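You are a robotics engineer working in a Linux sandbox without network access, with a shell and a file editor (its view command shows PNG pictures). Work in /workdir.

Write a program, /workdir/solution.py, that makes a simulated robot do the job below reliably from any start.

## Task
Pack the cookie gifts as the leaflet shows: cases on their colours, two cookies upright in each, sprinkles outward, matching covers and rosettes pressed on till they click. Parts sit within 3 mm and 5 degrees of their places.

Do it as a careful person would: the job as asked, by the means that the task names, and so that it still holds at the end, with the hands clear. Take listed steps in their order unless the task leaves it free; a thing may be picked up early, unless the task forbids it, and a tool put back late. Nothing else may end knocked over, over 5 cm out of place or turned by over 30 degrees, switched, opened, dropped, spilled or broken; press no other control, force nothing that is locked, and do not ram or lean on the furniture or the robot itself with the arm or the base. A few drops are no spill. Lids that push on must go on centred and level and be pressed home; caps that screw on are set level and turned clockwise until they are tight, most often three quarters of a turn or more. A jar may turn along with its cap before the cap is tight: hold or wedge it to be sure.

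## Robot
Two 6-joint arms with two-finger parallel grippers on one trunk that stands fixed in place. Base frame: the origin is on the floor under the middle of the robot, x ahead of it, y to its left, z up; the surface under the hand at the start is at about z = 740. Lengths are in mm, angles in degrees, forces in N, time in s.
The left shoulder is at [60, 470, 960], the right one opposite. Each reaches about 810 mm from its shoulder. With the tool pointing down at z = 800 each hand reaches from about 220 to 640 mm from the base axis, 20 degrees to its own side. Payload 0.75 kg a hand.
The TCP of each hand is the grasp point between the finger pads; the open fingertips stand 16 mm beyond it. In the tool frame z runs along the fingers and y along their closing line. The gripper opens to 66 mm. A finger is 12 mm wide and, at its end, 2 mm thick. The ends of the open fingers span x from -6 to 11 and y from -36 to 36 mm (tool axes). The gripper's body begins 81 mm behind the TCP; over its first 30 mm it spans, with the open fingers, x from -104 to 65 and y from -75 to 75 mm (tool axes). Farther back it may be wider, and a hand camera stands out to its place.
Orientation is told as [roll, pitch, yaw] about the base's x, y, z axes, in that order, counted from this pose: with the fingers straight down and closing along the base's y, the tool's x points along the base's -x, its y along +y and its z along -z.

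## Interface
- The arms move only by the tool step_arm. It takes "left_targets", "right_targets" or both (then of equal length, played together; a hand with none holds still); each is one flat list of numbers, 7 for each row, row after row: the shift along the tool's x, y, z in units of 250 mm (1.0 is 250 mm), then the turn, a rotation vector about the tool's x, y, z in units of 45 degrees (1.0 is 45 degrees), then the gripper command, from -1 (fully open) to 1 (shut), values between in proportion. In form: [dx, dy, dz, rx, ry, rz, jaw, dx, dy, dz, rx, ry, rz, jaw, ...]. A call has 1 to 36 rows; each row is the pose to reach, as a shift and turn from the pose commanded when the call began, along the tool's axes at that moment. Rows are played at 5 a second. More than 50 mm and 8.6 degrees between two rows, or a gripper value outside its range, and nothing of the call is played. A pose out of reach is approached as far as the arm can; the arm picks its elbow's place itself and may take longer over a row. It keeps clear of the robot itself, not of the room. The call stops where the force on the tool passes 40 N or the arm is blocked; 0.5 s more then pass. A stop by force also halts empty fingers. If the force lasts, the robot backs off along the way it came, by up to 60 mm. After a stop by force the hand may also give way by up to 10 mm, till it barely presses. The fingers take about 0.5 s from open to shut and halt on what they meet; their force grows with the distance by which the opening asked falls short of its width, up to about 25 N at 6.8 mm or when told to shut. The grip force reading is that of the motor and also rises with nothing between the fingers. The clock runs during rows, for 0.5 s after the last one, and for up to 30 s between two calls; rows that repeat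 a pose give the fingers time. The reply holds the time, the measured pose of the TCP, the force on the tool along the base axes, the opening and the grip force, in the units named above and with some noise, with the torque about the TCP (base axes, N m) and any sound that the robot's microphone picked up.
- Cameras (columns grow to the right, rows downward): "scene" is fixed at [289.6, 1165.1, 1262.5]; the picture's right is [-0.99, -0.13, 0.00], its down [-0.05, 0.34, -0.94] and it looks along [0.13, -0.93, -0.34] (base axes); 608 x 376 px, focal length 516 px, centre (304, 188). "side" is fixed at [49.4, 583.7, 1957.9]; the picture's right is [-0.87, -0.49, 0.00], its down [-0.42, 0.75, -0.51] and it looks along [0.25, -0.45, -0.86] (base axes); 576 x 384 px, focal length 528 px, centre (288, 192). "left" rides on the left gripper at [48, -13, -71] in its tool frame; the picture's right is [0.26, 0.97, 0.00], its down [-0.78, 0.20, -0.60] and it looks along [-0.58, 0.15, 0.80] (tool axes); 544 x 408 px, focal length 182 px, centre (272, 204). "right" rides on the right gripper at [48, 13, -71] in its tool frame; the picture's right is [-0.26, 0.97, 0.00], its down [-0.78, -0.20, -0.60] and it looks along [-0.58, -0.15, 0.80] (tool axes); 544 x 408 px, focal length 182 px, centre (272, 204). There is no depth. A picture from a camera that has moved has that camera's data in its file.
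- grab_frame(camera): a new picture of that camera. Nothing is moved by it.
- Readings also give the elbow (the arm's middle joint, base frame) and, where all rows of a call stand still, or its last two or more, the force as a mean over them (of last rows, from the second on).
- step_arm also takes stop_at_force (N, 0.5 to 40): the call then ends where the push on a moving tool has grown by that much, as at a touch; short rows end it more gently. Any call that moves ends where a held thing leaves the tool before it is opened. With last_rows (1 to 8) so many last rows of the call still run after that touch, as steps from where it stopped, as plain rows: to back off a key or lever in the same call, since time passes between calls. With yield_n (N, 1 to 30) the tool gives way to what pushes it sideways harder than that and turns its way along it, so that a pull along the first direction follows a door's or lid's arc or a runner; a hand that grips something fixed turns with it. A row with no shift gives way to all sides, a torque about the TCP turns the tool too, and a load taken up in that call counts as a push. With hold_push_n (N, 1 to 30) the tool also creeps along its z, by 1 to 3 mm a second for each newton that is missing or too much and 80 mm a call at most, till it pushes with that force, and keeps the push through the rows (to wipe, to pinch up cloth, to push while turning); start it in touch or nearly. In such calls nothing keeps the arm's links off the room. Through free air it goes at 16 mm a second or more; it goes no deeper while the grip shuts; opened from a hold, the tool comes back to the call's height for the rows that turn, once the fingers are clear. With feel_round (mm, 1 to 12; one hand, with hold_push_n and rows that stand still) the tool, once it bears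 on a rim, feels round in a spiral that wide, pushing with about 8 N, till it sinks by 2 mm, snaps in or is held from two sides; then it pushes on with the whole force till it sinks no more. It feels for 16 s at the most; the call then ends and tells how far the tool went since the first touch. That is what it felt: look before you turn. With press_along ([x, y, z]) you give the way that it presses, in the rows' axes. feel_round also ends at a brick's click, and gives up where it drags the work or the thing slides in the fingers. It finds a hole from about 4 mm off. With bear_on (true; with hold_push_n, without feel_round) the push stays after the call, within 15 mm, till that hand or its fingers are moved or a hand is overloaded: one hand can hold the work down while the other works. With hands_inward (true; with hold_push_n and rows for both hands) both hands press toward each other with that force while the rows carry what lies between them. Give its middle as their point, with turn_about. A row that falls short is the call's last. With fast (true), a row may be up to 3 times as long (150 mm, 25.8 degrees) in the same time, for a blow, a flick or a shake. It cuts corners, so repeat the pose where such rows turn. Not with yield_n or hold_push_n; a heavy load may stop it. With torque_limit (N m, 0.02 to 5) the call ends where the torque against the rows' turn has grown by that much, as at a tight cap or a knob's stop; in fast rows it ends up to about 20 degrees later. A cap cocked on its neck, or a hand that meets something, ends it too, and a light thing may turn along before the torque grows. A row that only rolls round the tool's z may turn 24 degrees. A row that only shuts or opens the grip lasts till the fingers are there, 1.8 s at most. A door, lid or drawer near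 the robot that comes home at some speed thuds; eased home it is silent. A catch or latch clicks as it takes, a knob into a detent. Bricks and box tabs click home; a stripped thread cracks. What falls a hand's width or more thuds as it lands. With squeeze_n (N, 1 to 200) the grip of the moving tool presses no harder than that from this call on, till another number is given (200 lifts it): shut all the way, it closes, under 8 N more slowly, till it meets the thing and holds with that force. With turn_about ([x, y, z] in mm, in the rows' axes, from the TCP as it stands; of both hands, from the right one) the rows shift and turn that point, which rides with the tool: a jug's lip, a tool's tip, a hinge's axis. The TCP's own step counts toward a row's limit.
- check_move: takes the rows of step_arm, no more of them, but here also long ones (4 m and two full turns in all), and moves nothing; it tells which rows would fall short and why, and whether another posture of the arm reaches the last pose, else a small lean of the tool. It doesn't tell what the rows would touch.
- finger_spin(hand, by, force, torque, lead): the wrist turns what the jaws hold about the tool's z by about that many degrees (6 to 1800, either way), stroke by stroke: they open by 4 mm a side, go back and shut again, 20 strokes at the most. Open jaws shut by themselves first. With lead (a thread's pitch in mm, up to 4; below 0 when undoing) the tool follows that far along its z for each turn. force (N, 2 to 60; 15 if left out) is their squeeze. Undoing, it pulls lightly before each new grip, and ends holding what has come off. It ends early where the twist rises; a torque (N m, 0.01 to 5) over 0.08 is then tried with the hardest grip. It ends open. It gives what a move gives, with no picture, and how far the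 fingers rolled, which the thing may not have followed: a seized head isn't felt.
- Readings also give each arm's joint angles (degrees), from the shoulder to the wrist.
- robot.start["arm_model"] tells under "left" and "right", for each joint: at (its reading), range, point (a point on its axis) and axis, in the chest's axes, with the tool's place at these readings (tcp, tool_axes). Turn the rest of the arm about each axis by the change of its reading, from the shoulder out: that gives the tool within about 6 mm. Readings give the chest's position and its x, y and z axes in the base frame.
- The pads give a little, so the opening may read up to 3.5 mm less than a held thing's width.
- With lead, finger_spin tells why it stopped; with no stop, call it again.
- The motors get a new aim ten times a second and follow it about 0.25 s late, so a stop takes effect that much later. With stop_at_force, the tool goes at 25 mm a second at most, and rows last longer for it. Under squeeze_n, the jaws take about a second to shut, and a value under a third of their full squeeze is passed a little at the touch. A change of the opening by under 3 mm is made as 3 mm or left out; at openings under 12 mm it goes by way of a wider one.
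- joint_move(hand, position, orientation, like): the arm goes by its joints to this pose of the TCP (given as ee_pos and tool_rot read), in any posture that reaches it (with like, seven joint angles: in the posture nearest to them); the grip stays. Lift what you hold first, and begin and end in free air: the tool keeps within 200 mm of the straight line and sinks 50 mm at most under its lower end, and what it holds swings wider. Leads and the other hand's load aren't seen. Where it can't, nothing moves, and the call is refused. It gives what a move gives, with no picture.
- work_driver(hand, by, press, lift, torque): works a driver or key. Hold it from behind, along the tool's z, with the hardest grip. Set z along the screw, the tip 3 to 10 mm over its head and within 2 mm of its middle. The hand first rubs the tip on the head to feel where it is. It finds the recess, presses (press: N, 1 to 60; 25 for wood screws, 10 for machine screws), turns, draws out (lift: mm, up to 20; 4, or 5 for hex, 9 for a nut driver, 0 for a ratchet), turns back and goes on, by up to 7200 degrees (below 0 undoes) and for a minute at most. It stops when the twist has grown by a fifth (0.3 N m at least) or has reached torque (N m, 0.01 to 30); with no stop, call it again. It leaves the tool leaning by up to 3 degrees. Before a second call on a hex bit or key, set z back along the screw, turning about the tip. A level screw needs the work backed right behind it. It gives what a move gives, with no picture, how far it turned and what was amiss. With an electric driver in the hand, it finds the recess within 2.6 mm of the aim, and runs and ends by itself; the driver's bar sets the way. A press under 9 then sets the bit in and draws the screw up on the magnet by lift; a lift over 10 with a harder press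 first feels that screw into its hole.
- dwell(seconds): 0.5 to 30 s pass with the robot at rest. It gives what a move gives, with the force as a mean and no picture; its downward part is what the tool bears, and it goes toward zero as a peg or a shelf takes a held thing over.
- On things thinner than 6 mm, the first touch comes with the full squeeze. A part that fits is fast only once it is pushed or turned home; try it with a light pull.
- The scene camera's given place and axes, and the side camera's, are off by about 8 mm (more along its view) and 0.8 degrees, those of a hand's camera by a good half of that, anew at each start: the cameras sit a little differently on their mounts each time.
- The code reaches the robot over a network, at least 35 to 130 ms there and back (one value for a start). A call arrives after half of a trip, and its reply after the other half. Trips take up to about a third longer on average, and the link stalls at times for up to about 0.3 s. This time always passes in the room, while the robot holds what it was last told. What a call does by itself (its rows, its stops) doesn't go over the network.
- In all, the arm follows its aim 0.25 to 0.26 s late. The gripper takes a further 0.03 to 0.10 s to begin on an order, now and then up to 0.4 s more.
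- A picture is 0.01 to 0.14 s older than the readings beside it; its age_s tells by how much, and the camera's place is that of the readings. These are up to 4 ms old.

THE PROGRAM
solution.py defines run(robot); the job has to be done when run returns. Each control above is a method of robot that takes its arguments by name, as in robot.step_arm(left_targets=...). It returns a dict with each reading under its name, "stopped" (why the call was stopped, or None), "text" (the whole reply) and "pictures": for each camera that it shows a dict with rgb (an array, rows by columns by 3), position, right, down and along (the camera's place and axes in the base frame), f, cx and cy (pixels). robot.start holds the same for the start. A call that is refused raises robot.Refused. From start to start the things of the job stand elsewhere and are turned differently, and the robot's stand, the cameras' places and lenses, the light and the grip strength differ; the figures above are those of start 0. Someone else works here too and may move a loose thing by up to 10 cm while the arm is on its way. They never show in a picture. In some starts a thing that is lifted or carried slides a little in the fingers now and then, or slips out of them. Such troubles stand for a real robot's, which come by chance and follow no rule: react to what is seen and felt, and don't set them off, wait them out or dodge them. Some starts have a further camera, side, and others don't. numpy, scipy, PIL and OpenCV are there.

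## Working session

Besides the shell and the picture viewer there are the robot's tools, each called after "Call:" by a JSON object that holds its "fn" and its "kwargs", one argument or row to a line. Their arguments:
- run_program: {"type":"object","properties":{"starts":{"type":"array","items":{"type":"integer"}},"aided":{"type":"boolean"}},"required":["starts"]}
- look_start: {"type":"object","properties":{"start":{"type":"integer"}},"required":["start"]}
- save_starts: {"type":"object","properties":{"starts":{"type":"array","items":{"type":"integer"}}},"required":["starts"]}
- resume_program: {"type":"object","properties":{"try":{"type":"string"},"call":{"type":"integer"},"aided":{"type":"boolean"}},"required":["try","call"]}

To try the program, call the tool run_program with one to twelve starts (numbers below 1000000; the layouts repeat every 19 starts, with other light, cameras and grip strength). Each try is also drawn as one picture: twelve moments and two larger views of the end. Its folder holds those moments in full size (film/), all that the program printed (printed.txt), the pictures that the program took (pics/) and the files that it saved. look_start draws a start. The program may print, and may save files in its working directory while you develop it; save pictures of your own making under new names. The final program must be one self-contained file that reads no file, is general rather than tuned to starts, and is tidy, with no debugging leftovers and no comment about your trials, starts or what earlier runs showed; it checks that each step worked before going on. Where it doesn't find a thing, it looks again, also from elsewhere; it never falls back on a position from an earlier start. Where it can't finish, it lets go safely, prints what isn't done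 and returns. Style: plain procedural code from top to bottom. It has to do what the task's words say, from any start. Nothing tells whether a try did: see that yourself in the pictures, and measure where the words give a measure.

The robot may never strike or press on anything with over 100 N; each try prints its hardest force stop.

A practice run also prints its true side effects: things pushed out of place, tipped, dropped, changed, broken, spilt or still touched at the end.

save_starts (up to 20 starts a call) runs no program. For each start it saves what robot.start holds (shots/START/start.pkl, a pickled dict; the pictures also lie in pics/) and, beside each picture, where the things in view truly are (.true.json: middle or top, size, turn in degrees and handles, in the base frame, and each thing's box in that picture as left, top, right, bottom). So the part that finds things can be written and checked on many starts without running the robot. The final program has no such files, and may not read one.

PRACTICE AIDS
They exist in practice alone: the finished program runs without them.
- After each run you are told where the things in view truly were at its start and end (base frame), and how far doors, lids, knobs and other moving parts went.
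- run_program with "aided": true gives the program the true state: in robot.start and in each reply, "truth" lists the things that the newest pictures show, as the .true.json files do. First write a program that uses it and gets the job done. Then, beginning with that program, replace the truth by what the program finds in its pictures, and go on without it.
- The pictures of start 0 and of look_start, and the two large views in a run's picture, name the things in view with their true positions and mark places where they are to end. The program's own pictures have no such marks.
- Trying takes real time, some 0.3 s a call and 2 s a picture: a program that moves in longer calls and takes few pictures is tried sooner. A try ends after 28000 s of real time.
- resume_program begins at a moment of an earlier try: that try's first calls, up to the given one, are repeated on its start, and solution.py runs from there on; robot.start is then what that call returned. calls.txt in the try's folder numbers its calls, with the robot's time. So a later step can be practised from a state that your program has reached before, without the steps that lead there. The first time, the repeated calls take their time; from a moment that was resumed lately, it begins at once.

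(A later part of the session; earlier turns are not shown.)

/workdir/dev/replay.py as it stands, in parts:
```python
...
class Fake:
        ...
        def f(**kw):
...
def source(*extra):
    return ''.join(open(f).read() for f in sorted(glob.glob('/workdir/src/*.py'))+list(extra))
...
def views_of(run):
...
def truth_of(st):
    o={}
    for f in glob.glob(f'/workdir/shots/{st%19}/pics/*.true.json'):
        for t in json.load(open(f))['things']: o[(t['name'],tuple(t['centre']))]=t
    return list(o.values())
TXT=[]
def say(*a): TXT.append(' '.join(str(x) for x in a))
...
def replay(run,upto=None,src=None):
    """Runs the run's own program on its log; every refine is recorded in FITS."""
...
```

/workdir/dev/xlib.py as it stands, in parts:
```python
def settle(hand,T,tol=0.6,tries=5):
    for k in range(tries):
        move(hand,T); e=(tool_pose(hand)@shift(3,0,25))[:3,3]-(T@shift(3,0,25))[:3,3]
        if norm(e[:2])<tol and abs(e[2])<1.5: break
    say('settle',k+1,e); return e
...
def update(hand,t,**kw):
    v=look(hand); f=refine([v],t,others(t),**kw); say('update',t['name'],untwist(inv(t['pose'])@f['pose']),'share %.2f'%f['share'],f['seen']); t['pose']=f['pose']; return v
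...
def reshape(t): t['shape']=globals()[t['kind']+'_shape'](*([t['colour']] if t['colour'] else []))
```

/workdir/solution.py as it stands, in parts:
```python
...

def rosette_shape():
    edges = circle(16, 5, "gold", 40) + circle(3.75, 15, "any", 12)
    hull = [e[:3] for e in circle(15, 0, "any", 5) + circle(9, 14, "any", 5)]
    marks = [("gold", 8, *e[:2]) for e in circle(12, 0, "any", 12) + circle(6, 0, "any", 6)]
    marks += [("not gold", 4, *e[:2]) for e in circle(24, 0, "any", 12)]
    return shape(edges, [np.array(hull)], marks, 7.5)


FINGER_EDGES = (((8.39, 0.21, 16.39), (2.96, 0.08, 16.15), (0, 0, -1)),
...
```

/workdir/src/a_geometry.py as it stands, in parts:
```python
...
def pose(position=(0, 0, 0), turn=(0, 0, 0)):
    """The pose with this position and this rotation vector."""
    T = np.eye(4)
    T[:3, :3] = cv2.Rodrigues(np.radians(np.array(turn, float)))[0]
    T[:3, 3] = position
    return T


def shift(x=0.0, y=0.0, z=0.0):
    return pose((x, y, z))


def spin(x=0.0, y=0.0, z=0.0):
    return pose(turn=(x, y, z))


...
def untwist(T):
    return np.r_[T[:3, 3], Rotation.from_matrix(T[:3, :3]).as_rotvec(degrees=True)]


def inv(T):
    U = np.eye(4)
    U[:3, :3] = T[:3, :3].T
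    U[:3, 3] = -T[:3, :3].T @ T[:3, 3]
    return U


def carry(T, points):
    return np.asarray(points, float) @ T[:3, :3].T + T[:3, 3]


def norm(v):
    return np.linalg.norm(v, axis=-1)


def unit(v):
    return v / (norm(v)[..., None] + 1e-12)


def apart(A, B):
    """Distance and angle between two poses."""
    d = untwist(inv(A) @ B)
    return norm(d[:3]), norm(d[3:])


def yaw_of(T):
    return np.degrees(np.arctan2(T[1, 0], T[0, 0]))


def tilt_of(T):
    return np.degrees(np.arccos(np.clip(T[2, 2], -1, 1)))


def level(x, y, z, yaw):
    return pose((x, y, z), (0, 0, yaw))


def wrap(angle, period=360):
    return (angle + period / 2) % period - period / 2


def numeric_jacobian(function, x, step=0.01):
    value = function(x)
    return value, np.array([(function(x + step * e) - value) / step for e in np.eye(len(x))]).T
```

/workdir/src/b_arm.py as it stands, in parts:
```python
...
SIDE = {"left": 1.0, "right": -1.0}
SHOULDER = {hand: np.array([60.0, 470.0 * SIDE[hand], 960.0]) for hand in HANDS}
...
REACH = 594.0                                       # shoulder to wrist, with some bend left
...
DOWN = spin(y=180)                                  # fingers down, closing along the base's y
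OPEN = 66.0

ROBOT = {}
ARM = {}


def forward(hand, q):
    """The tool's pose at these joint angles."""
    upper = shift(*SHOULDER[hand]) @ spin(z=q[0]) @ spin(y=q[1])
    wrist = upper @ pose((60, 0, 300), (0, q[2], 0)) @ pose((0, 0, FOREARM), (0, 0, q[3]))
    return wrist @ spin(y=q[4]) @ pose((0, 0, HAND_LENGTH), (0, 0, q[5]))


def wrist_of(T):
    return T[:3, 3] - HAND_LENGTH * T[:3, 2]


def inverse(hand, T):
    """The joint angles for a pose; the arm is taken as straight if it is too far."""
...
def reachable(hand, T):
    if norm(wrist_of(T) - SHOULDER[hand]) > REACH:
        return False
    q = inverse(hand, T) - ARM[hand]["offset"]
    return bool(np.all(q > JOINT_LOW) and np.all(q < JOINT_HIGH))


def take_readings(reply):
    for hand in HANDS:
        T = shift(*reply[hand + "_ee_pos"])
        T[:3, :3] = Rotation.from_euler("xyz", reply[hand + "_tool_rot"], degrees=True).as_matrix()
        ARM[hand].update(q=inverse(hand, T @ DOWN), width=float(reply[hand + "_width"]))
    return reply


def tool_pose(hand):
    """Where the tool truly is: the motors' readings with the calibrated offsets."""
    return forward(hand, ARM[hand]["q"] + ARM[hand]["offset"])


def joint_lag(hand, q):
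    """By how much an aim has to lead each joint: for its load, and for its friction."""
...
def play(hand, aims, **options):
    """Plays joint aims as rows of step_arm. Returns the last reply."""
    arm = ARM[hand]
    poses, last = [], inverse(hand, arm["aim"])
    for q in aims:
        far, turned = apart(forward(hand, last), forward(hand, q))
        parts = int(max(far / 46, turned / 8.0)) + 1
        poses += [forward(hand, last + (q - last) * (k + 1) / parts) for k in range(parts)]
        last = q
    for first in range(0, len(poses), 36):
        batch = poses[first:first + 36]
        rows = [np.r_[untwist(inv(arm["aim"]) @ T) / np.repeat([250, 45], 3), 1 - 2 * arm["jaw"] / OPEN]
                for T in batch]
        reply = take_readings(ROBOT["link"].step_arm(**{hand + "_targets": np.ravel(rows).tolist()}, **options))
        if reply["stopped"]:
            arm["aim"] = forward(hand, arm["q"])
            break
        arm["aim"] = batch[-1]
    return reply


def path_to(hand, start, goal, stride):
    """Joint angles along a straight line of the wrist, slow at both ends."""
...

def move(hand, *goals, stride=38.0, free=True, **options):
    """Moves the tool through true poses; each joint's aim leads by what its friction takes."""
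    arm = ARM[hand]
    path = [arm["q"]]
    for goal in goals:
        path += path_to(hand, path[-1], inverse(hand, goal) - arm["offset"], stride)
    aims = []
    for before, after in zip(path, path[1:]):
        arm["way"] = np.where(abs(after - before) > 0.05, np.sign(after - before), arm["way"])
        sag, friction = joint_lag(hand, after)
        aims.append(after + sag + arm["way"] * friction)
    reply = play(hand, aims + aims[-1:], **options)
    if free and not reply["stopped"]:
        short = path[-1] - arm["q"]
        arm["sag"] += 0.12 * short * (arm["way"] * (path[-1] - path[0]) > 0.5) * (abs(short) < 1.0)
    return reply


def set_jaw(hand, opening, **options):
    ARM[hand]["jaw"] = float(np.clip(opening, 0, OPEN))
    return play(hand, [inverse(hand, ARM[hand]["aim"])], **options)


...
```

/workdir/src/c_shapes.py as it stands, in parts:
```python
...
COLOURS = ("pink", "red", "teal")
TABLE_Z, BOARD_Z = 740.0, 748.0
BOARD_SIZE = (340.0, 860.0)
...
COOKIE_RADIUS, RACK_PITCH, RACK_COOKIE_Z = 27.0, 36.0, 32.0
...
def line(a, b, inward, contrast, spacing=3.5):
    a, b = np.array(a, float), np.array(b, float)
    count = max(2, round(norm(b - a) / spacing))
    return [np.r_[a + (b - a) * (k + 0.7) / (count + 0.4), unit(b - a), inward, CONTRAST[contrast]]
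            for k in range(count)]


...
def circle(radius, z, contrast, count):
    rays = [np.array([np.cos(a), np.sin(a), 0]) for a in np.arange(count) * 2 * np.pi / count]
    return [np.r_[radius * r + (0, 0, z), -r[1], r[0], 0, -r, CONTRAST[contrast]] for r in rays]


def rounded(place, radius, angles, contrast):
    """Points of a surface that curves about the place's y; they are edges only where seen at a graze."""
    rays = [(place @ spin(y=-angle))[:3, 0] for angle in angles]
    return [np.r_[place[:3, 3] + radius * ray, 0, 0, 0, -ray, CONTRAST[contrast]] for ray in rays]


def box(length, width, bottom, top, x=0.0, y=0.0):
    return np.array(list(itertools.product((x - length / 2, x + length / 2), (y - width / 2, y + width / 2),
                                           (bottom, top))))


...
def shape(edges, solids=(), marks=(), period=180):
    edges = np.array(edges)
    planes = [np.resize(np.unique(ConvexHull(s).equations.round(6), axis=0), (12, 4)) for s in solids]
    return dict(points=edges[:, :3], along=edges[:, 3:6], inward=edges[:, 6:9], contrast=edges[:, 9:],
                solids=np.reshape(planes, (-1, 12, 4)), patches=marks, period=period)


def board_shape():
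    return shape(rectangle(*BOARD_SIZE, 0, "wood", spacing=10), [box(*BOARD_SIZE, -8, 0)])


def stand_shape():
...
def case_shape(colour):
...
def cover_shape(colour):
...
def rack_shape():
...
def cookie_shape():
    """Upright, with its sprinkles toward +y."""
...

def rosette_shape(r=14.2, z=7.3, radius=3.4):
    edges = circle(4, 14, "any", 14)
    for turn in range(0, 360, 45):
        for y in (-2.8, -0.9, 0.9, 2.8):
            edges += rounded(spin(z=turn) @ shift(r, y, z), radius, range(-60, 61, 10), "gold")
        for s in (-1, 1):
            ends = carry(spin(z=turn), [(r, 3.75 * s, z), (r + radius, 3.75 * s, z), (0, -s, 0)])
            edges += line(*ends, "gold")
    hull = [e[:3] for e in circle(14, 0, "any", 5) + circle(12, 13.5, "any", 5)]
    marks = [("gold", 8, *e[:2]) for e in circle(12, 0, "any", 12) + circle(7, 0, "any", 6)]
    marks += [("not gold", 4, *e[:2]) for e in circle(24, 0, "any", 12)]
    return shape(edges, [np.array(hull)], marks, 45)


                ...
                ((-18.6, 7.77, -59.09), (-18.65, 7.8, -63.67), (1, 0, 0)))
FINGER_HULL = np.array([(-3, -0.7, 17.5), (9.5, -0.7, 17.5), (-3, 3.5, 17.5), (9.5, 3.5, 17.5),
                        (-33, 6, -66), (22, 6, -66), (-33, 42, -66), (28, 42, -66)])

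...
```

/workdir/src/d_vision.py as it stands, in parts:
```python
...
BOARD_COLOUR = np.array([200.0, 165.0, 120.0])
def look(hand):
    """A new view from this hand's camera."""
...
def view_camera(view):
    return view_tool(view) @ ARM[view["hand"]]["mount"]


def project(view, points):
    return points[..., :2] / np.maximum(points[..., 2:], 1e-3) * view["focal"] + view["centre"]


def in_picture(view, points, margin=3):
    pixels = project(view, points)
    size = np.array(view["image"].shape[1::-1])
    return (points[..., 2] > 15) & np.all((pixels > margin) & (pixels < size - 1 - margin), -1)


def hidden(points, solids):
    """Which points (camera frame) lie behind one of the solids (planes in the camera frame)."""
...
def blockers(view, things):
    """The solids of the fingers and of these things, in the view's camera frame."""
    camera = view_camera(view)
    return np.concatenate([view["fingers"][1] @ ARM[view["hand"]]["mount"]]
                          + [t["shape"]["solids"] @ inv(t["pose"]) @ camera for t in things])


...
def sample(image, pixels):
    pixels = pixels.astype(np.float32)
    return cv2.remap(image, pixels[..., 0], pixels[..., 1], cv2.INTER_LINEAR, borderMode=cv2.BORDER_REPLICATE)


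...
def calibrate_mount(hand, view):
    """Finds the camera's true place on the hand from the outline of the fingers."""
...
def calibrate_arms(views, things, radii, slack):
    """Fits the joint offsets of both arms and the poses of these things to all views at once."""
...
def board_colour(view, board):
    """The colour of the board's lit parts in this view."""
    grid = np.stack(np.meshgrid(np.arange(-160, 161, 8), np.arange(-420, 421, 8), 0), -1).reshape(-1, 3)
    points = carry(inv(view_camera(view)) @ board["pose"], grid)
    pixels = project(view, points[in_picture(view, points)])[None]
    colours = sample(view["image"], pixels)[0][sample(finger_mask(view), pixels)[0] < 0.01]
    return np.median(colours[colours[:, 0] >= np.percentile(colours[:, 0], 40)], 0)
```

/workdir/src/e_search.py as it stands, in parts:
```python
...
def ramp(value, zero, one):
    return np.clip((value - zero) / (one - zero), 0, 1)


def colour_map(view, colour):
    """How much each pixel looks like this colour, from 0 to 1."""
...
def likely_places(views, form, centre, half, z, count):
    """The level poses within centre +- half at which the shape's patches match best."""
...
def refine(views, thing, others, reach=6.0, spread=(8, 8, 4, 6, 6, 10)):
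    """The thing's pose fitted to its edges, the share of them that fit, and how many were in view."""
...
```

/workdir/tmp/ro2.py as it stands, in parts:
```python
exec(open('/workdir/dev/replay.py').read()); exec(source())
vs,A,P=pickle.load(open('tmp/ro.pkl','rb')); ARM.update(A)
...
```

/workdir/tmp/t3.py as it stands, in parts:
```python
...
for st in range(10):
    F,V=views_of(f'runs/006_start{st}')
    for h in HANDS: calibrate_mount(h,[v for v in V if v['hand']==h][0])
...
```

View /workdir/tmp/a.png

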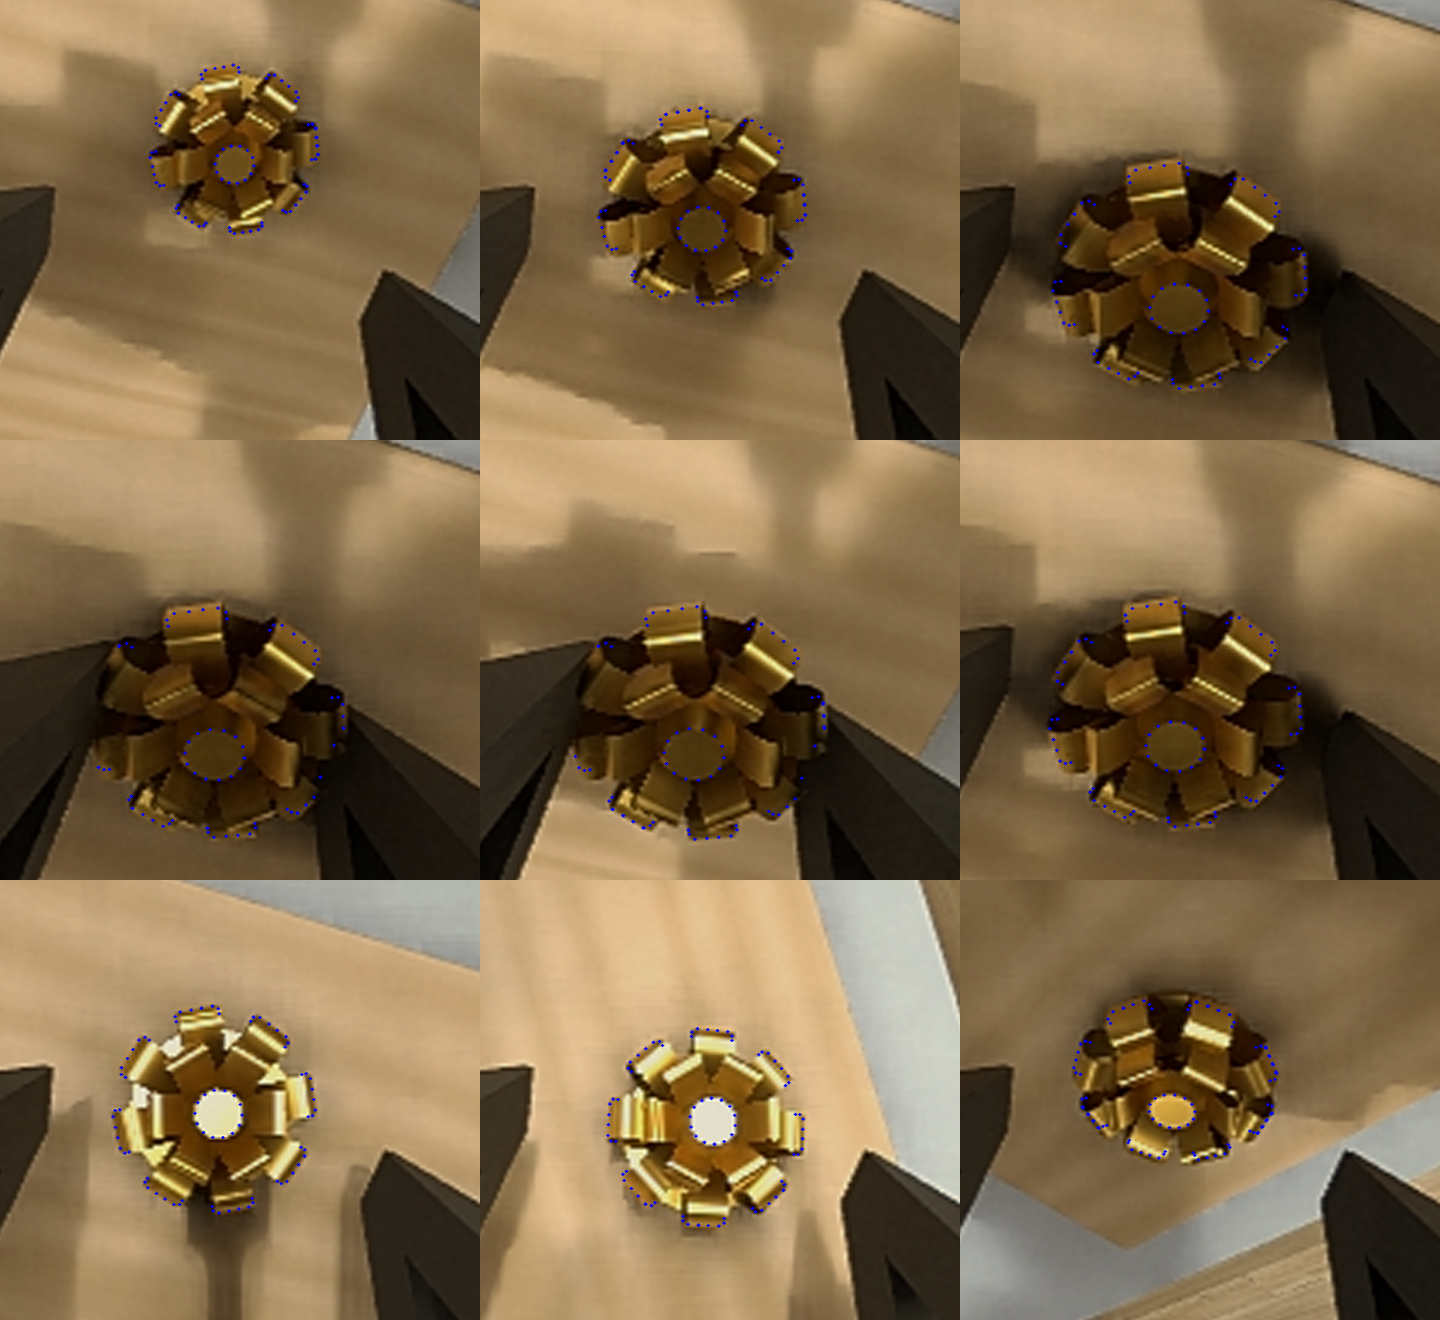

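```bash
cd /workdir && python - <<'E'
p='src/c_shapes.py'; s=open(p).read()
a=s.index('def rosette_shape'); b=s.index('    hull = [e[:3] for e in circle(14, 0')
s=s[:a]+'''def rosette_shape():
    edges = circle(4, 14, "any", 14)
    for turn in range(0, 360, 45):
        for y in (-2.8, -0.9, 0.9, 2.8):
            edges += rounded(spin(z=turn) @ shift(15.4, y, 8), 2.6, range(-60, 61, 10), "gold")
        for s in (-1, 1):
            edges += line(*carry(spin(z=turn), [(15, 3.75 * s, 8), (18, 3.75 * s, 8), (0, -s, 0)]), "gold")
'''+s[b:]
s=s.replace('''    edges = np.array(edges)
    planes =''','''    edges = np.array(edges)
    corners = np.concatenate([edges[:, :3], *solids])
    planes =''')
s=s.replace('''patches=marks, period=period)''','''patches=marks, period=period,
                low=corners.min(0), high=corners.max(0))''')
s=s.replace('''    hull = [e[:3] for e in circle(14, 0''','''    hull = [e[:3] for e in circle(14, 0''')
s=s.replace('''FINGER_HULL = np.array([(-3, -0.7, 17.5), (9.5, -0.7, 17.5), (-3, 3.5, 17.5), (9.5, 3.5, 17.5),
                        (-33, 6, -66), (22, 6, -66), (-33, 42, -66), (28, 42, -66)])''','''FINGER_HULL = np.array([(-3.5, -0.7, 17), (9.5, -0.7, 17), (-3.5, 3.5, 17), (9.5, 3.5, 17),
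                        (-34, 2, -66), (22, 2, -66), (-34, 44, -66), (29, 44, -66)])
TIPS = shift(3, 0, 16)                              # the middle between the fingertips, in the tool's frame''')
open(p,'w').write(s)

p='src/b_arm.py'; s=open(p).read()
s=s.replace('''def set_jaw(hand, opening, **options):
    ARM[hand]["jaw"] = float(np.clip(opening, 0, OPEN))
    return play(hand, [inverse(hand, ARM[hand]["aim"])], **options)
''','''def settle(hand, goal, point, tolerance=0.5):
    """Brings a point of the tool to its place in the goal pose. The wrist, which sticks least, does the rest."""
    arm = ARM[hand]

    def miss(q):
        T = forward(hand, q + arm["offset"])
        return np.r_[carry(goal, point) - carry(T, point), 0.5 * untwist(goal @ inv(T))[5]]

    for _ in range(3):
        move(hand, goal, stride=10)
        if norm(miss(arm["q"])[:2]) < 2.5 and abs(miss(arm["q"])[2]) < 1.5:
            break
    aim = np.r_[(arm["q"] + joint_lag(hand, arm["q"])[0])[:3], inverse(hand, arm["aim"])[3:]]
    for attempt in range(4):
        error, slopes = numeric_jacobian(lambda q: miss(q)[[0, 1, 3]], arm["q"])
        if norm(error) < tolerance and attempt > 0:
            break
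        step = np.clip(-np.linalg.solve(slopes[:, 3:], error), -1.5, 1.5)
        sag, friction = (part[3:] for part in joint_lag(hand, arm["q"]))
        lead = aim[3:] - arm["q"][3:] - sag
        slack = np.sign(step) * np.clip(np.sign(step) * lead, friction, friction + 0.25)
        aim[3:] = arm["q"][3:] + sag + step + np.where(abs(step) > 0.08, slack, 0)
        play(hand, [aim, aim])
    return miss(arm["q"])[:3]


def set_jaw(hand, opening):
    ARM[hand]["jaw"] = float(np.clip(opening, 0, OPEN))
    return play(hand, [inverse(hand, ARM[hand]["aim"])])
''')
s=s.replace('''def move(hand, *goals, stride=38.0, free=True, **options):
    """Moves the tool through true poses; each joint's aim leads by what its friction takes."""
    arm = ARM[hand]
    path = [arm["q"]]
    for goal in goals:
        path += path_to(hand, path[-1], inverse(hand, goal) - arm["offset"], stride)
    aims = []
''','''def path_through(hand, goals, stride):
    path = [ARM[hand]["q"]]
    for goal in goals:
        path += path_to(hand, path[-1], inverse(hand, goal) - ARM[hand]["offset"], stride)
    return path


def move(hand, *goals, stride=38.0, free=True, **options):
    """Moves the tool through true poses; each joint's aim leads by what its friction takes."""
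    arm, path, aims = ARM[hand], path_through(hand, goals, stride), []
''')
s=s.replace('''        if reply["stopped"]:
            arm["aim"] = forward(hand, arm["q"])
            break
        arm["aim"] = batch[-1]
''','''        arm["aim"] = batch[-1]
        if reply["stopped"]:
            arm["aim"] = forward(hand, arm["q"])
            raise Trouble(reply["stopped"])
''')
s=s.replace('''    if free and not reply["stopped"]:''','''    if free:''')
s=s.replace('''ROBOT = {}
ARM = {}
''','''ROBOT = {}
ARM = {}


class Trouble(Exception):
    """A step that did not work out."""
''')
s=s.replace('''def take_readings(reply):
''','''def take_readings(reply):
    ROBOT["heard"] = ROBOT.get("heard", "") + str(reply.get("heard", ""))
''')
s=s.replace('''width=float(reply[hand + "_width"]))''','''width=float(reply[hand + "_width"]),
                         grip=float(reply[hand + "_grip_force"]))''')
open(p,'w').write(s)

p='src/e_search.py'; s=open(p).read()
s+='''

def colour_share(views, form, place, others):
    """How well the shape's patches that are in view show their colours, from 0 to 1."""
    values = []
    for view in views:
        points = carry(inv(view_camera(view)) @ place, [(x, y, z) for _, z, x, y in form["patches"]])
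        clear = in_picture(view, points) & ~hidden(points, blockers(view, others))
        pixels = np.round(project(view, points)).astype(int)
        values += [colour_map(view, form["patches"][k][0])[pixels[k, 1], pixels[k, 0]] for k in np.flatnonzero(clear)]
    return float(np.sum(values) + 0.5) / (len(values) + 1)
'''
open(p,'w').write(s)
E
cat > src/f_scene.py <<'E'


# ---------------------------------------------------------------- the scene

THINGS = {}
FLAT, ANY_WAY = [0, 1, 5], [0, 1, 2, 3, 4, 5]       # the directions in which a thing may have moved
LOOSE = ("case", "cover", "rosette")
LEAST_SCORE = {"stand": 1.1, "rack": 1.1, "case": 1.1, "cover": 1.1, "rosette": 1.1, "cookie": 1.0}


def add_thing(name, kind, form, place, colour=None, base=None):
    THINGS[name] = dict(name=name, kind=kind, colour=colour, shape=form, pose=place, base=base, free=FLAT)
    return THINGS[name]


def of_kind(*kinds):
    return [t for t in THINGS.values() if t["kind"] in kinds]


def family(thing):
    """The thing and all that sits in it or on it."""
    return [thing] + [u for t in THINGS.values() if t["base"] == thing["name"] for u in family(t)]


def others(*things):
    return [t for t in THINGS.values() if t["kind"] != "board" and all(t is not u for u in things)]


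def relocate(thing, place):
    change = place @ inv(thing["pose"])
    for member in family(thing):
        member["pose"] = change @ member["pose"]


def assembly(thing):
    """One shape for the thing's whole family."""
    parts = [(t["shape"], inv(thing["pose"]) @ t["pose"]) for t in family(thing)]
    form = dict(thing["shape"], patches=[], points=np.concatenate([carry(T, f["points"]) for f, T in parts]),
                contrast=np.concatenate([f["contrast"] for f, _ in parts]),
                solids=np.concatenate([f["solids"] @ inv(T) for f, T in parts]))
    for key in ("along", "inward"):
        form[key] = np.concatenate([f[key] @ T[:3, :3].T for f, T in parts])
    for k, (part, T) in enumerate(parts):
        for colour, z, x, y in part["patches"]:
            spot = carry(T, (x, y, z))
            spots_above = [carry(inv(U), spot) for _, U in parts[k + 1:]]
            if not any(np.all(abs(s[:2]) < f["high"][:2] + 2) for s, (f, _) in zip(spots_above, parts[k + 1:])):
                form["patches"].append((colour, round(spot[2]), *spot[:2]))
    return form


def on_board(thing, place, margin=0.0):
    corners = box(*(2 * thing["shape"]["high"][:2]), 0, 0)
    spots = carry(inv(THINGS["board"]["pose"]) @ place, corners)[:, :2]
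    return bool(np.all(abs(spots) < np.array(BOARD_SIZE) / 2 - margin))


def best_fit(views, thing, starts, **how):
    """The best of the fits that begin at these poses, scored by edges and colours together."""
    form, rest, fits = assembly(thing), others(*family(thing)), []
    for start in starts:
        free = thing["free"]
        if thing["kind"] in LOOSE and not thing["base"] and "held" not in thing:
            free = FLAT if on_board(thing, start, -6) else ANY_WAY
            if free is FLAT:
                start = level(*start[:2, 3], BOARD_Z, yaw_of(start))
        fit = refine(views, dict(shape=form, pose=start, free=free), rest, **how)
        fit.update(free=free, colour=colour_share(views, form, fit["pose"], rest))
        fit["score"] = fit["share"] * min(1, fit["seen"] / 25) + fit["colour"]
        fits.append(fit)
    return max(fits, key=lambda f: f["score"])


def candidates(views, thing, centre, half, count):
    """Poses near the centre at which the thing may be; none where another of its kind is known to be."""
    taken = [t["pose"][:2, 3] for t in of_kind(thing["kind"]) if t is not thing and t.get("sure", True)]
    places = [place for _, place in likely_places(views, assembly(thing), centre, half, BOARD_Z, count + 3)
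              if all(norm(place[:2, 3] - spot) > 25 for spot in taken)][:count]
    places += [shift(z=TABLE_Z - BOARD_Z) @ place for place in places if not on_board(thing, place, -6)]
    turns = (0, 15, 30) if thing["kind"] == "rosette" else (0,)
    return [place @ spin(z=turn) for place in places for turn in turns]


def accept(thing, fit):
    """Takes over a fit, if it is convincing; the thing's frame stays turned as it was, as far as it can."""
    say('fit', thing['name'], untwist(inv(thing['pose'])@fit['pose']).round(1), 'share %.2f col %.2f n %d'%(fit['share'],fit['colour'],fit['seen']), '' if fit["score"] >= LEAST_SCORE[thing["kind"]] else 'BAD')  #dbg
    if fit["score"] < LEAST_SCORE[thing["kind"]]:
        return False
    turned = yaw_of(fit["pose"]) - yaw_of(thing["pose"])
    relocate(thing, fit["pose"] @ spin(z=wrap(turned, thing["shape"]["period"]) - turned))
    thing["free"] = fit["free"]
    return True


def locate(views, thing, half=14):
    """Finds a thing that stands on the table, at most half away from where it was."""
    near = candidates(views, thing, thing["pose"][:2, 3], (half, half), 2 if half < 30 else 4)
    return accept(thing, best_fit(views, thing, [thing["pose"]] + near))


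def locate_part(views, thing):
    """Finds a part that sits in the stand or in a rack, where it has a little play."""
    if thing["base"] and not locate_part(views, THINGS[thing["base"]]):
        return False
    if not thing["base"]:
        return locate(views, thing)
    if THINGS[thing["base"]]["kind"] == "stand":
        accept(thing, best_fit(views, thing, [thing["pose"]], reach=2.5, spread=(1, 1, 0, 0, 0, 1.2)))
    return True


def sprinkles_side(view, cookie):
    """Above zero where more pink specks show on the cookie's +y side than on the other."""
    r, g, b = cv2.split(view["image"])
    specks = ramp((b - g) / (r + 20), -0.03, 0.06) * ramp(r, 50, 90)
    counts = []
    for side in (1, -1):
        grid = np.stack(np.meshgrid(np.arange(-20, 21, 0.5), side * np.arange(3.5, 7, 0.5), (34, 40, 46)), -1)
        points = carry(inv(view_camera(view)) @ cookie["pose"], grid.reshape(-1, 3))
        counts.append(sample(specks, project(view, points)[None]).mean())
    say('sprinkles', np.round(counts,3))  #dbg
    return counts[0] - counts[1]
E
cat > src/g_motion.py <<'E'


# ---------------------------------------------------------------- moving clear of things

HIGH_Z = 880.0                                      # an empty hand at this height passes over everything


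def box_points(low, high, spacing):
    """Points on the surface of a box."""
    axes = [np.linspace(a, b, int((b - a) / spacing) + 2) for a, b in zip(low, high)]
    points = np.stack(np.meshgrid(*axes), -1).reshape(-1, 3)
    return points[np.any((points == low) | (points == high), 1)]


def finger_points(width):
    depths = np.array([0, 4, 8, 13, 19, 26, 34, 44, 56, 70, 83])[:, None, None] / 83
    rings = FINGER_HULL[:4] * (1 - depths) + FINGER_HULL[4:] * depths
    points = np.concatenate([rings, (rings + rings[:, [1, 3, 0, 2]]) / 2]).reshape(-1, 3) + (0, width / 2, 0)
    return np.concatenate([points, points * (1, -1, 1)])


HAND_BODY = np.concatenate([box_points((-104, -75, -111), (65, 75, -81), 18),
                            box_points((30, -35, -100), (68, 35, -58), 18),
                            box_points((-104, -75, -200), (75, 75, -112), 40)])


def bulk(thing):
    return box_points(thing["shape"]["low"], thing["shape"]["high"], 12)


def distance_to(points, things):
    """How near the points come to any of the things."""
    least = 1000.0
    for thing in things:
        local = carry(inv(thing["pose"]), points)
        local = local[norm(local - np.clip(local, thing["shape"]["low"], thing["shape"]["high"])) < 50]
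        if len(local):
            solids = thing["shape"]["solids"]
            least = min(least, (solids[..., :3] @ local.T + solids[..., 3:]).max(1).min())
    return least


def room_for_body(T):
    """How far the gripper's body stays from the board, the things and the leaflet behind the board."""
    points = carry(T, HAND_BODY)
    x, y, z = carry(inv(THINGS["board"]["pose"]), points).T
    leaflet = np.maximum(BOARD_SIZE[0] / 2 + 60 + 0.45 * z - x, abs(y) - 260)
    return min(z.min(), leaflet.min(), distance_to(points, others()))


def room_for_hand(T, width, obstacles):
    return min(distance_to(carry(T, finger_points(width)), obstacles), room_for_body(T) - 8)


def leaning(x, y, z, yaw, lean=0.0, toward=0.0):
    """A tool pose whose fingers point down and by lean toward the given bearing."""
    return pose((x, y, z), carry(spin(z=toward), (0, -lean, 0))) @ spin(z=yaw) @ DOWN


def raised(hand, T, z):
    """The pose at no less than this height, drawn toward the shoulder as far as the arm's reach demands."""
    T = shift(z=max(z - T[2, 3], 0)) @ T
    d = wrist_of(T) - SHOULDER[hand]
    excess = norm(d[:2]) - np.sqrt(REACH ** 2 - d[2] ** 2)
    return shift(*(-max(excess, 0) * unit(d[:2]))) @ T


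def park(hand):
    travel(hand, leaning(260, SIDE[hand] * 490, 1000, 0))


def passes(hand, goals, load):
    """Whether hand and load clear everything between the first of these poses and the last."""
    points = np.concatenate([finger_points(ARM[hand]["width"]), carry(load["held"], bulk(load))])
    start, end = (inverse(hand, T) - ARM[hand]["offset"] for T in goals)
    for q in [start] + path_to(hand, start, end, 15):
        T = forward(hand, q + ARM[hand]["offset"])
        spots = carry(T, points)
        if spots[:, 2].min() < BOARD_Z + 12 or distance_to(spots, others(load)) < 12 or room_for_body(T) < 15:
            return False
    return True


def travel(hand, goal, load=None):
    """Moves to a pose over everything, once the other hand is away. A load is carried as low as may be."""
    other = HANDS[1 - HANDS.index(hand)]
    if SIDE[other] * tool_pose(other)[1, 3] < 400 and SIDE[hand] * goal[1, 3] < 400:
        park(other)
    ends = tool_pose(hand), goal
    far, turned = apart(*ends)
    if far < 25 and turned < 15:
        return move(hand, goal, stride=12)
    z = HIGH_Z
    if load:
        z = next((z for z in np.arange(min(T[2, 3] for T in ends), 940, 10)
                  if passes(hand, [raised(hand, T, z) for T in ends], load)), 940)
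    return move(hand, *[raised(hand, T, z) for T in ends if T[2, 3] < z - 2], goal, stride=28 if load else 38)


# ---------------------------------------------------------------- choosing how to take a thing

# The height of the fingertips over a thing's underside, the opening on the way there, and its width.
GRIP_Z = {"case": 11.0, "cookie": 39.0, "cover": 20.0, "rosette": 2.5, "stand": 13.0}
OPENING = {"case": 66.0, "cookie": 20.0, "cover": 66.0, "rosette": 52.0, "stand": 38.0}
WIDTH = {"case": 50.7, "cookie": 8.3, "cover": 50.0, "rosette": 34.0, "stand": 18.5}
STEP_BACK = 55.0                                    # from a grasp to where the hand looks at it


def grasp_at(z, turn, lean, roll=0.0, x=0.0, y=0.0):
    """The tool in a thing's frame: turned about the vertical, leaning about its closing line, rolled across it."""
    rise = 6.5 * abs(np.sin(np.radians(lean))) + 22 * abs(np.sin(np.radians(roll)))
    return shift(x, y, z + rise) @ spin(z=turn) @ spin(x=roll) @ spin(y=lean) @ DOWN @ inv(TIPS)


def true_grasps(kind):
    """Grasps with the pads flat on the thing, and what each costs."""
    turns = range(0, 360, 45 if kind == "rosette" else 180)
    return [(abs(lean), grasp_at(GRIP_Z[kind], turn, lean)) for turn in turns for lean in range(-28, 29, 4)]


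def rough_grasps(kind):
    """Grasps that reach farther; the thing turns to the pads as they close."""
    if kind == "rosette":
        return [(abs(lean), grasp_at(GRIP_Z[kind], turn, lean))
                for turn in range(0, 360, 15) for lean in range(-44, 45, 4)]
    low, rolls = (5, (0, -8, 8)) if kind == "case" else (16, (0, -8, 8, -14, 14))
    return [(abs(lean) + 1.2 * abs(skew) + 2 * abs(roll) + 0.5 * abs(x), grasp_at(low, turn + skew, lean, roll, x))
            for turn in (0, 180) for skew in (0, -9, 9, -18, 18) for roll in rolls for x in (0, -14, 14)
            for lean in range(-48, 49, 6) if abs(skew) + abs(roll) < 27]


def effort(hand, T):
    """What it costs to work at a pose and a step back from it: the straighter the arm, the less exact it is."""
    if not (reachable(hand, T) and reachable(hand, T @ shift(z=-STEP_BACK))):
        return np.inf
    return 0.6 * max(norm(wrist_of(T) - SHOULDER[hand]) - 560, 0)


def plan_placing(thing, place, base_pose, seats):
    """The cheapest way (cost, hand, grasp, seat) to take a thing from a place straight to one of the seats."""
    ways = []
    for hand in HANDS:
        for cost, grasp in true_grasps(thing["kind"]):
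            cost += effort(hand, place @ grasp)
            for seat in seats if cost < np.inf else ():
                roll = inverse(hand, place @ grasp)[5] - inverse(hand, base_pose @ seat @ grasp)[5]
                ways.append((cost + effort(hand, base_pose @ seat @ grasp) + 0.02 * abs(roll), hand, grasp, seat))
    obstacles = [t for t in others(thing) if t["name"] != thing["base"]]
    for cost, hand, grasp, seat in sorted((w for w in ways if w[0] < np.inf), key=lambda w: w[0])[:80]:
        if (room_for_hand(place @ grasp, OPENING[thing["kind"]], obstacles) > 3
                and room_for_body(base_pose @ seat @ grasp) > 6):
            return cost, hand, grasp, seat
    return None


def free_spots(thing, keep_clear):
    """Level poses on the board with room around them, the nearest first."""
    board, spots = THINGS["board"]["pose"], []
    for x, y in itertools.product(np.arange(-125, 60, 15), np.arange(-375, 376, 25)):
        spot = carry(board, (x, y, 0))
        spots.append((norm(spot[:2] - thing["pose"][:2, 3]) + 0.5 * x, tuple(spot)))
    for _, spot in sorted(spots):
        for yaw in yaw_of(thing["pose"]) + np.array([0] if thing["kind"] == "rosette" else [0, 30, -30, 60, -60, 90]):
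            place = level(*spot, yaw)
            if on_board(thing, place, 8) and distance_to(carry(place, bulk(thing)), others(thing) + keep_clear) > 26:
                yield place


def plan_fetching(thing, base_pose, seats, keep_clear):
    """A way (hand, grasp, spot) to take a thing to a free spot from which it can go straight to its seat."""
    ways = [(cost + effort(hand, thing["pose"] @ grasp), hand, grasp)
            for hand in HANDS for cost, grasp in rough_grasps(thing["kind"])]
    ways = sorted((w for w in ways if w[0] < np.inf), key=lambda w: w[0])
    ways = list(itertools.islice((w for w in ways if room_for_hand(
        thing["pose"] @ w[2], OPENING[thing["kind"]], others(thing)) > 2), 6))
    for limit in (25, np.inf):
        for spot in itertools.islice(free_spots(thing, keep_clear), 400):
            for _, hand, grasp in ways:
                T = spot @ grasp
                if effort(hand, T) < limit and room_for_hand(T, OPENING[thing["kind"]], others(thing)) > 6:
                    onward = plan_placing(thing, spot, base_pose, seats)
                    if onward and onward[0] < limit + 15:
                        return hand, grasp, spot
                    break
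    raise Trouble(f"no way to fetch the {thing['name']}")
E
cat > src/h_survey.py <<'E'


# ---------------------------------------------------------------- looking for things

# Where the left hand looks from: position, yaw, lean and the way it leans. The right hand mirrors it.
SURVEY = ((430, 200, 990, 60, 10, 0), (330, 330, 1000, 0, -10, 0), (540, 420, 1000, 0, 12, 0),
          (440, 120, 1010, 0, 3, -40), (540, 100, 960, -85, 20, -40), (400, 60, 980, -120, 5, -50))


def survey(lift=0.0):
    """Views of the whole table from both hands."""
    views = []
    for hand in HANDS:
        s = SIDE[hand]
        set_jaw(hand, OPEN)
        for x, y, z, yaw, lean, toward in SURVEY:
            travel(hand, raised(hand, leaning(x, s * y, z + lift, s * yaw, lean, s * toward), 0))
            views.append(look(hand))
    return views


def calibrate(views):
    """Calibrates cameras, arms and colours on the fingers and the board."""
    own = {hand: [view for view in views if view["hand"] == hand] for hand in HANDS}
    for hand in HANDS:
        calibrate_mount(hand, own[hand][-1])
    board = add_thing("board", "board", board_shape(), level(450, 20, BOARD_Z, 0))
    for radii in ((90, 90, 60, 60, 40, 40, 25, 15), (15, 8, 4, 2.5)):
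        calibrate_arms(views, [board], radii, (40, 80, 0, 0, 0, 2))
    for hand in HANDS:
        gain = BOARD_COLOUR / np.median([board_colour(view, board) for view in own[hand]], 0)
        ARM[hand]["gain"] = ARM[hand]["gain"] * gain
        for view in own[hand]:
            view["image"] *= gain.astype(np.float32)


def find_anywhere(views, thing):
    near = candidates(views, thing, THINGS["board"]["pose"][:2, 3], (260, 560), 3)
    thing["sure"] = accept(thing, best_fit(views, thing, near))
    return thing["sure"]


def find_all(views):
    def find(name, kind, form, colour=None):
        return find_anywhere(views, add_thing(name, kind, form, level(0, 0, 0, 0), colour))

    find("stand", "stand", stand_shape())
    for k in (1, 2):
        find(f"rack {k}", "rack", rack_shape())
    for colour in COLOURS:
        find(colour + " case", "case", case_shape(colour), colour)
    calibrate_arms(views, [t for t in THINGS.values() if t.get("sure", True)], (8, 5, 3, 2.5, 2.5), (10, 10, 3, 3, 3, 5))
    for k, colour in enumerate(COLOURS):
        find(colour + " cover", "cover", cover_shape(colour), colour)
        find(f"rosette {k + 1}", "rosette", rosette_shape())
    for k, rack in enumerate(of_kind("rack")):
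        facing = rack["pose"] @ spin(z=180 * (rack["pose"][0, 1] > 0))
        for slot in (-1, 0, 1):
            add_thing(f"cookie {3 * k + slot + 2}", "cookie", cookie_shape(), facing @ shift(0, slot * RACK_PITCH, 5),
                      base=rack["name"])


def look_over(spot, height, yaw):
    """A view of a spot from the nearer hand, well above it."""
    hand = "left" if spot[1] > 0 else "right"
    toward = np.degrees(np.arctan2(*(spot[:2] - SHOULDER[hand][:2])[::-1]))
    travel(hand, raised(hand, leaning(*spot[:2], BOARD_Z + height, toward + yaw, 5, toward), 0))
    return look(hand)


def search(thing, views=()):
    """Looks for a thing that is not where it was: nearby first, then over the whole table."""
    views = list(views)
    if views and locate(views, thing, 130):
        return
    spot = thing["pose"][:3, 3]
    if locate([look_over(spot, 190, yaw) for yaw in (-50, 50)], thing, 170):
        return
    if not find_anywhere(survey(), thing) and not find_anywhere(survey(-60), thing):
        raise Trouble(f"the {thing['name']} is not to be found")
E
cat > tmp/t5.py <<'E'
exec(open('/workdir/dev/replay.py').read()); import time
for st in map(int,sys.argv[1:]):
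    exec(source()); TXT.clear(); F,V=views_of(f'runs/006_start{st}'); t0=time.time()
    V=V[:12] if len(V)==12 else [v for v in V if v['hand']=='left'][:6]+[v for v in V if v['hand']=='right'][:6]
    calibrate(V); t1=time.time(); find_all(V); print('==',st,len(V),'%.1f %.1f s'%(t1-t0,time.time()-t1))
    T=truth_of(st); fits={l.split(' [')[0][4:]:l.split('] ')[1] for l in TXT}; o=[]
    for t in THINGS.values():
        if t['kind'] in('board','cookie','rack'): 
            if t['kind']=='rack': o.append(t['name']+' '+fits[t['name']])
            continue
        c=[u for u in T if t['kind'] in u['name'] and (t['colour'] or '') in u['name']]; u=min(c,key=lambda u:norm(np.array(u['centre'][:2])-t['pose'][:2,3]))
        e=norm(np.array(u['centre'][:2])-t['pose'][:2,3]); o.append('%s e%.0f y%.0f t%.0f/%.0f z%.0f %s %s'%(t['name'],e,wrap(u['yaw']-yaw_of(t['pose']),t['shape']['period']),tilt_of(t['pose']),u['tilt'],t['pose'][2,3],fits[t['name']],'WRONG' if e>12 else ''))
    print(' | '.join(o).replace('share ','').replace('col ','').replace(' 0.',' .'))
    pickle.dump((ARM,THINGS),open(f'tmp/scene{st}.pkl','wb'))
E
(python tmp/t5.py 0 1 2 3 4 > tmp/o1.txt 2>&1 &) ; python tmp/t5.py 5 6 7 8 9 > tmp/o2.txt 2>&1; sleep 5; cat tmp/o1.txt tmp/o2.txt
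```

```text
== 0 12 1.0 10.5 s
stand e7 y1 t0/0 z748 .87 .99 n 2722   | rack 1 .75 .84 n 1076  | rack 2 .73 .78 n 1140  | pink case e4 y1 t0/0 z748 .76 .84 n 1080   | red case e8 y1 t0/0 z748 .68 .67 n 1547   | teal case e6 y0 t0/0 z748 .66 .80 n 1378   | pink cover e10 y1 t0/0 z748 .77 .90 n 544   | rosette 1 e6 y2 t0/0 z748 .69 .88 n 324   | red cover e6 y1 t0/0 z748 .62 .95 n 499   | rosette 2 e9 y2 t4/0 z745 .75 .78 n 338   | teal cover e7 y1 t1/0 z748 .86 .98 n 374   | rosette 3 e7 y0 t0/0 z748 .69 .82 n 259  
== 1 12 1.0 8.7 s
stand e6 y1 t0/0 z748 .81 .98 n 2479   | rack 1 .68 .93 n 1216  | rack 2 .67 .87 n 886  | pink case e3 y1 t1/0 z748 .79 .85 n 1061   | red case e5 y0 t0/0 z748 .73 .67 n 917   | teal case e4 y1 t0/0 z748 .76 .82 n 1192   | pink cover e6 y0 t1/0 z749 .72 .97 n 566   | rosette 1 e6 y4 t0/0 z748 .59 .87 n 259   | red cover e5 y-0 t1/0 z749 .62 .92 n 580   | rosette 2 e7 y-9 t3/0 z746 .61 .86 n 340   | teal cover e4 y1 t1/0 z749 .81 .98 n 502   | rosette 3 e87 y-2 t0/0 z748 .71 .94 n 24  WRONG
== 2 12 0.9 8.2 s
stand e1 y0 t0/0 z748 .83 .99 n 2504   | rack 1 .78 .92 n 949  | rack 2 .69 .93 n 1220  | pink case e1 y1 t1/0 z748 .81 .84 n 1042   | red case e1 y-0 t0/0 z748 .77 .74 n 1459   | teal case e1 y0 t0/0 z748 .80 .82 n 1071   | pink cover e4 y0 t6/8 z745 .65 .95 n 556   | rosette 1 e1 y-3 t0/0 z748 .55 .83 n 394   | red cover e6 y-1 t8/9 z747 .73 .75 n 497   | rosette 2 e70 y-10 t0/0 z748 .48 .95 n 29  WRONG | teal cover e3 y1 t0/0 z748 .71 .98 n 408   | rosette 3 e78 y-11 t0/0 z748 .69 .97 n 51  WRONG
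== 3 12 1.1 10.6 s
stand e7 y-0 t0/0 z748 .82 1.00 n 2575   | rack 1 .75 .92 n 1183  | rack 2 .73 .89 n 1029  | pink case e7 y-1 t0/0 z748 .88 .89 n 909   | red case e7 y-0 t0/0 z748 .73 .70 n 1374   | teal case e7 y-0 t0/0 z749 .84 .80 n 964   | pink cover e9 y-0 t7/7 z744 .66 .93 n 479   | rosette 1 e6 y-16 t0/0 z748 .68 .84 n 452   | red cover e5 y-1 t8/10 z746 .81 .72 n 544   | rosette 2 e132 y22 t0/0 z748 .62 .88 n 29  WRONG | teal cover e8 y-0 t0/0 z748 .77 .97 n 342   | rosette 3 e6 y-3 t4/0 z741 .63 .82 n 413  
== 4 12 0.9 11.0 s
stand e7 y-1 t0/0 z748 .84 .97 n 2629   | rack 1 .71 .86 n 1060  | rack 2 .68 .86 n 1108  | pink case e6 y-0 t0/0 z748 .70 .82 n 1474   | red case e5 y-1 t0/0 z748 .79 .76 n 919   | teal case e5 y-1 t0/0 z748 .64 .75 n 1132   | pink cover e8 y-1 t1/0 z748 .68 .96 n 472   | rosette 1 e4 y-1 t1/0 z746 .67 .78 n 327   | red cover e8 y-1 t7/7 z744 .86 .90 n 554   | rosette 2 e8 y6 t3/0 z747 .62 .83 n 330   | teal cover e8 y-0 t0/0 z748 .68 .99 n 490   | rosette 3 e5 y-0 t0/0 z748 .59 .83 n 446  
== 5 12 1.1 11.3 s
stand e4 y-0 t0/0 z748 .83 .96 n 2810   | rack 1 .78 .94 n 1095  | rack 2 .70 .90 n 1040  | pink case e4 y-1 t0/0 z748 .60 .77 n 1592   | red case e4 y-0 t0/0 z748 .86 .77 n 1053   | teal case e3 y-0 t0/0 z748 .74 .78 n 1506   | pink cover e273 y78 t8/10 z745 .72 .72 n 549  WRONG | rosette 1 e6 y-0 t2/0 z745 .72 .85 n 368   | red cover e725 y-80 t0/10 z0 .43 .67 n 281 BAD WRONG | rosette 2 e4 y-6 t0/0 z748 .73 .84 n 368   | teal cover e3 y-1 t2/0 z746 .86 .99 n 493   | rosette 3 e99 y-9 t0/0 z748 .63 .95 n 19  WRONG
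== 6 12 1.0 11.1 s
stand e2 y0 t0/0 z748 .82 .98 n 2353   | rack 1 .68 .95 n 1162  | rack 2 .66 .95 n 1128  | pink case e1 y0 t0/0 z748 .84 .84 n 947   | red case e2 y1 t1/0 z748 .83 .71 n 883   | teal case e3 y0 t0/0 z748 .79 .77 n 1241   | pink cover e3 y1 t0/0 z748 .59 .98 n 463   | rosette 1 e4 y3 t0/0 z748 .59 .85 n 367   | red cover e5 y1 t2/0 z748 .61 .88 n 590   | rosette 2 e3 y-1 t0/0 z748 .64 .79 n 313   | teal cover e3 y-2 t5/10 z747 .42 .83 n 292   | rosette 3 e3 y2 t4/0 z747 .59 .76 n 353  
== 7 12 1.2 8.2 s
stand e3 y-0 t0/0 z748 .87 .98 n 2408   | rack 1 .75 .91 n 1066  | rack 2 .71 .92 n 969  | pink case e1 y-0 t0/0 z748 .81 .87 n 990   | red case e3 y-1 t0/0 z748 .86 .73 n 954   | teal case e3 y-0 t0/0 z748 .86 .80 n 1034   | pink cover e2 y-1 t1/0 z748 .69 .98 n 594   | rosette 1 e4 y-4 t0/0 z748 .64 .91 n 303   | red cover e4 y0 t1/0 z748 .65 .90 n 579   | rosette 2 e5 y5 t0/0 z748 .64 .82 n 246   | teal cover e1 y-0 t1/0 z748 .79 .98 n 502   | rosette 3 e6 y-9 t0/0 z748 .57 .80 n 330  
== 8 12 1.0 10.7 s
stand e2 y-0 t0/0 z748 .78 .97 n 2886   | rack 1 .70 .96 n 1142  | rack 2 .66 .88 n 1134  | pink case e1 y-0 t1/0 z749 .88 .85 n 958   | red case e3 y-1 t0/0 z748 .80 .72 n 1192   | teal case e2 y0 t0/0 z748 .59 .69 n 1815   | pink cover e2 y0 t1/0 z750 .76 .95 n 553   | rosette 1 e2 y2 t1/0 z746 .68 .80 n 380   | red cover e2 y-1 t0/0 z748 .77 .92 n 581   | rosette 2 e2 y-2 t0/0 z748 .64 .80 n 355   | teal cover e2 y-1 t1/0 z749 .78 .92 n 449   | rosette 3 e2 y-6 t0/0 z748 .58 .82 n 330  
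== 9 12 0.9 7.5 s
stand e2 y-1 t0/0 z748 .90 1.00 n 2376   | rack 1 .73 .87 n 972  | rack 2 .68 .86 n 1023  | pink case e2 y0 t0/0 z748 .80 .86 n 898   | red case e2 y0 t0/0 z748 .80 .79 n 597   | teal case e2 y0 t0/0 z748 .78 .82 n 669   | pink cover e2 y0 t1/0 z748 .74 .92 n 532   | rosette 1 e2 y-2 t0/0 z748 .67 .87 n 290   | red cover e1 y-0 t8/9 z745 .80 .90 n 594   | rosette 2 e2 y4 t0/0 z748 .60 .91 n 411   | teal cover e1 y1 t1/0 z748 .77 .90 n 633   | rosette 3 e2 y-4 t0/0 z748 .58 .73 n 307  
```

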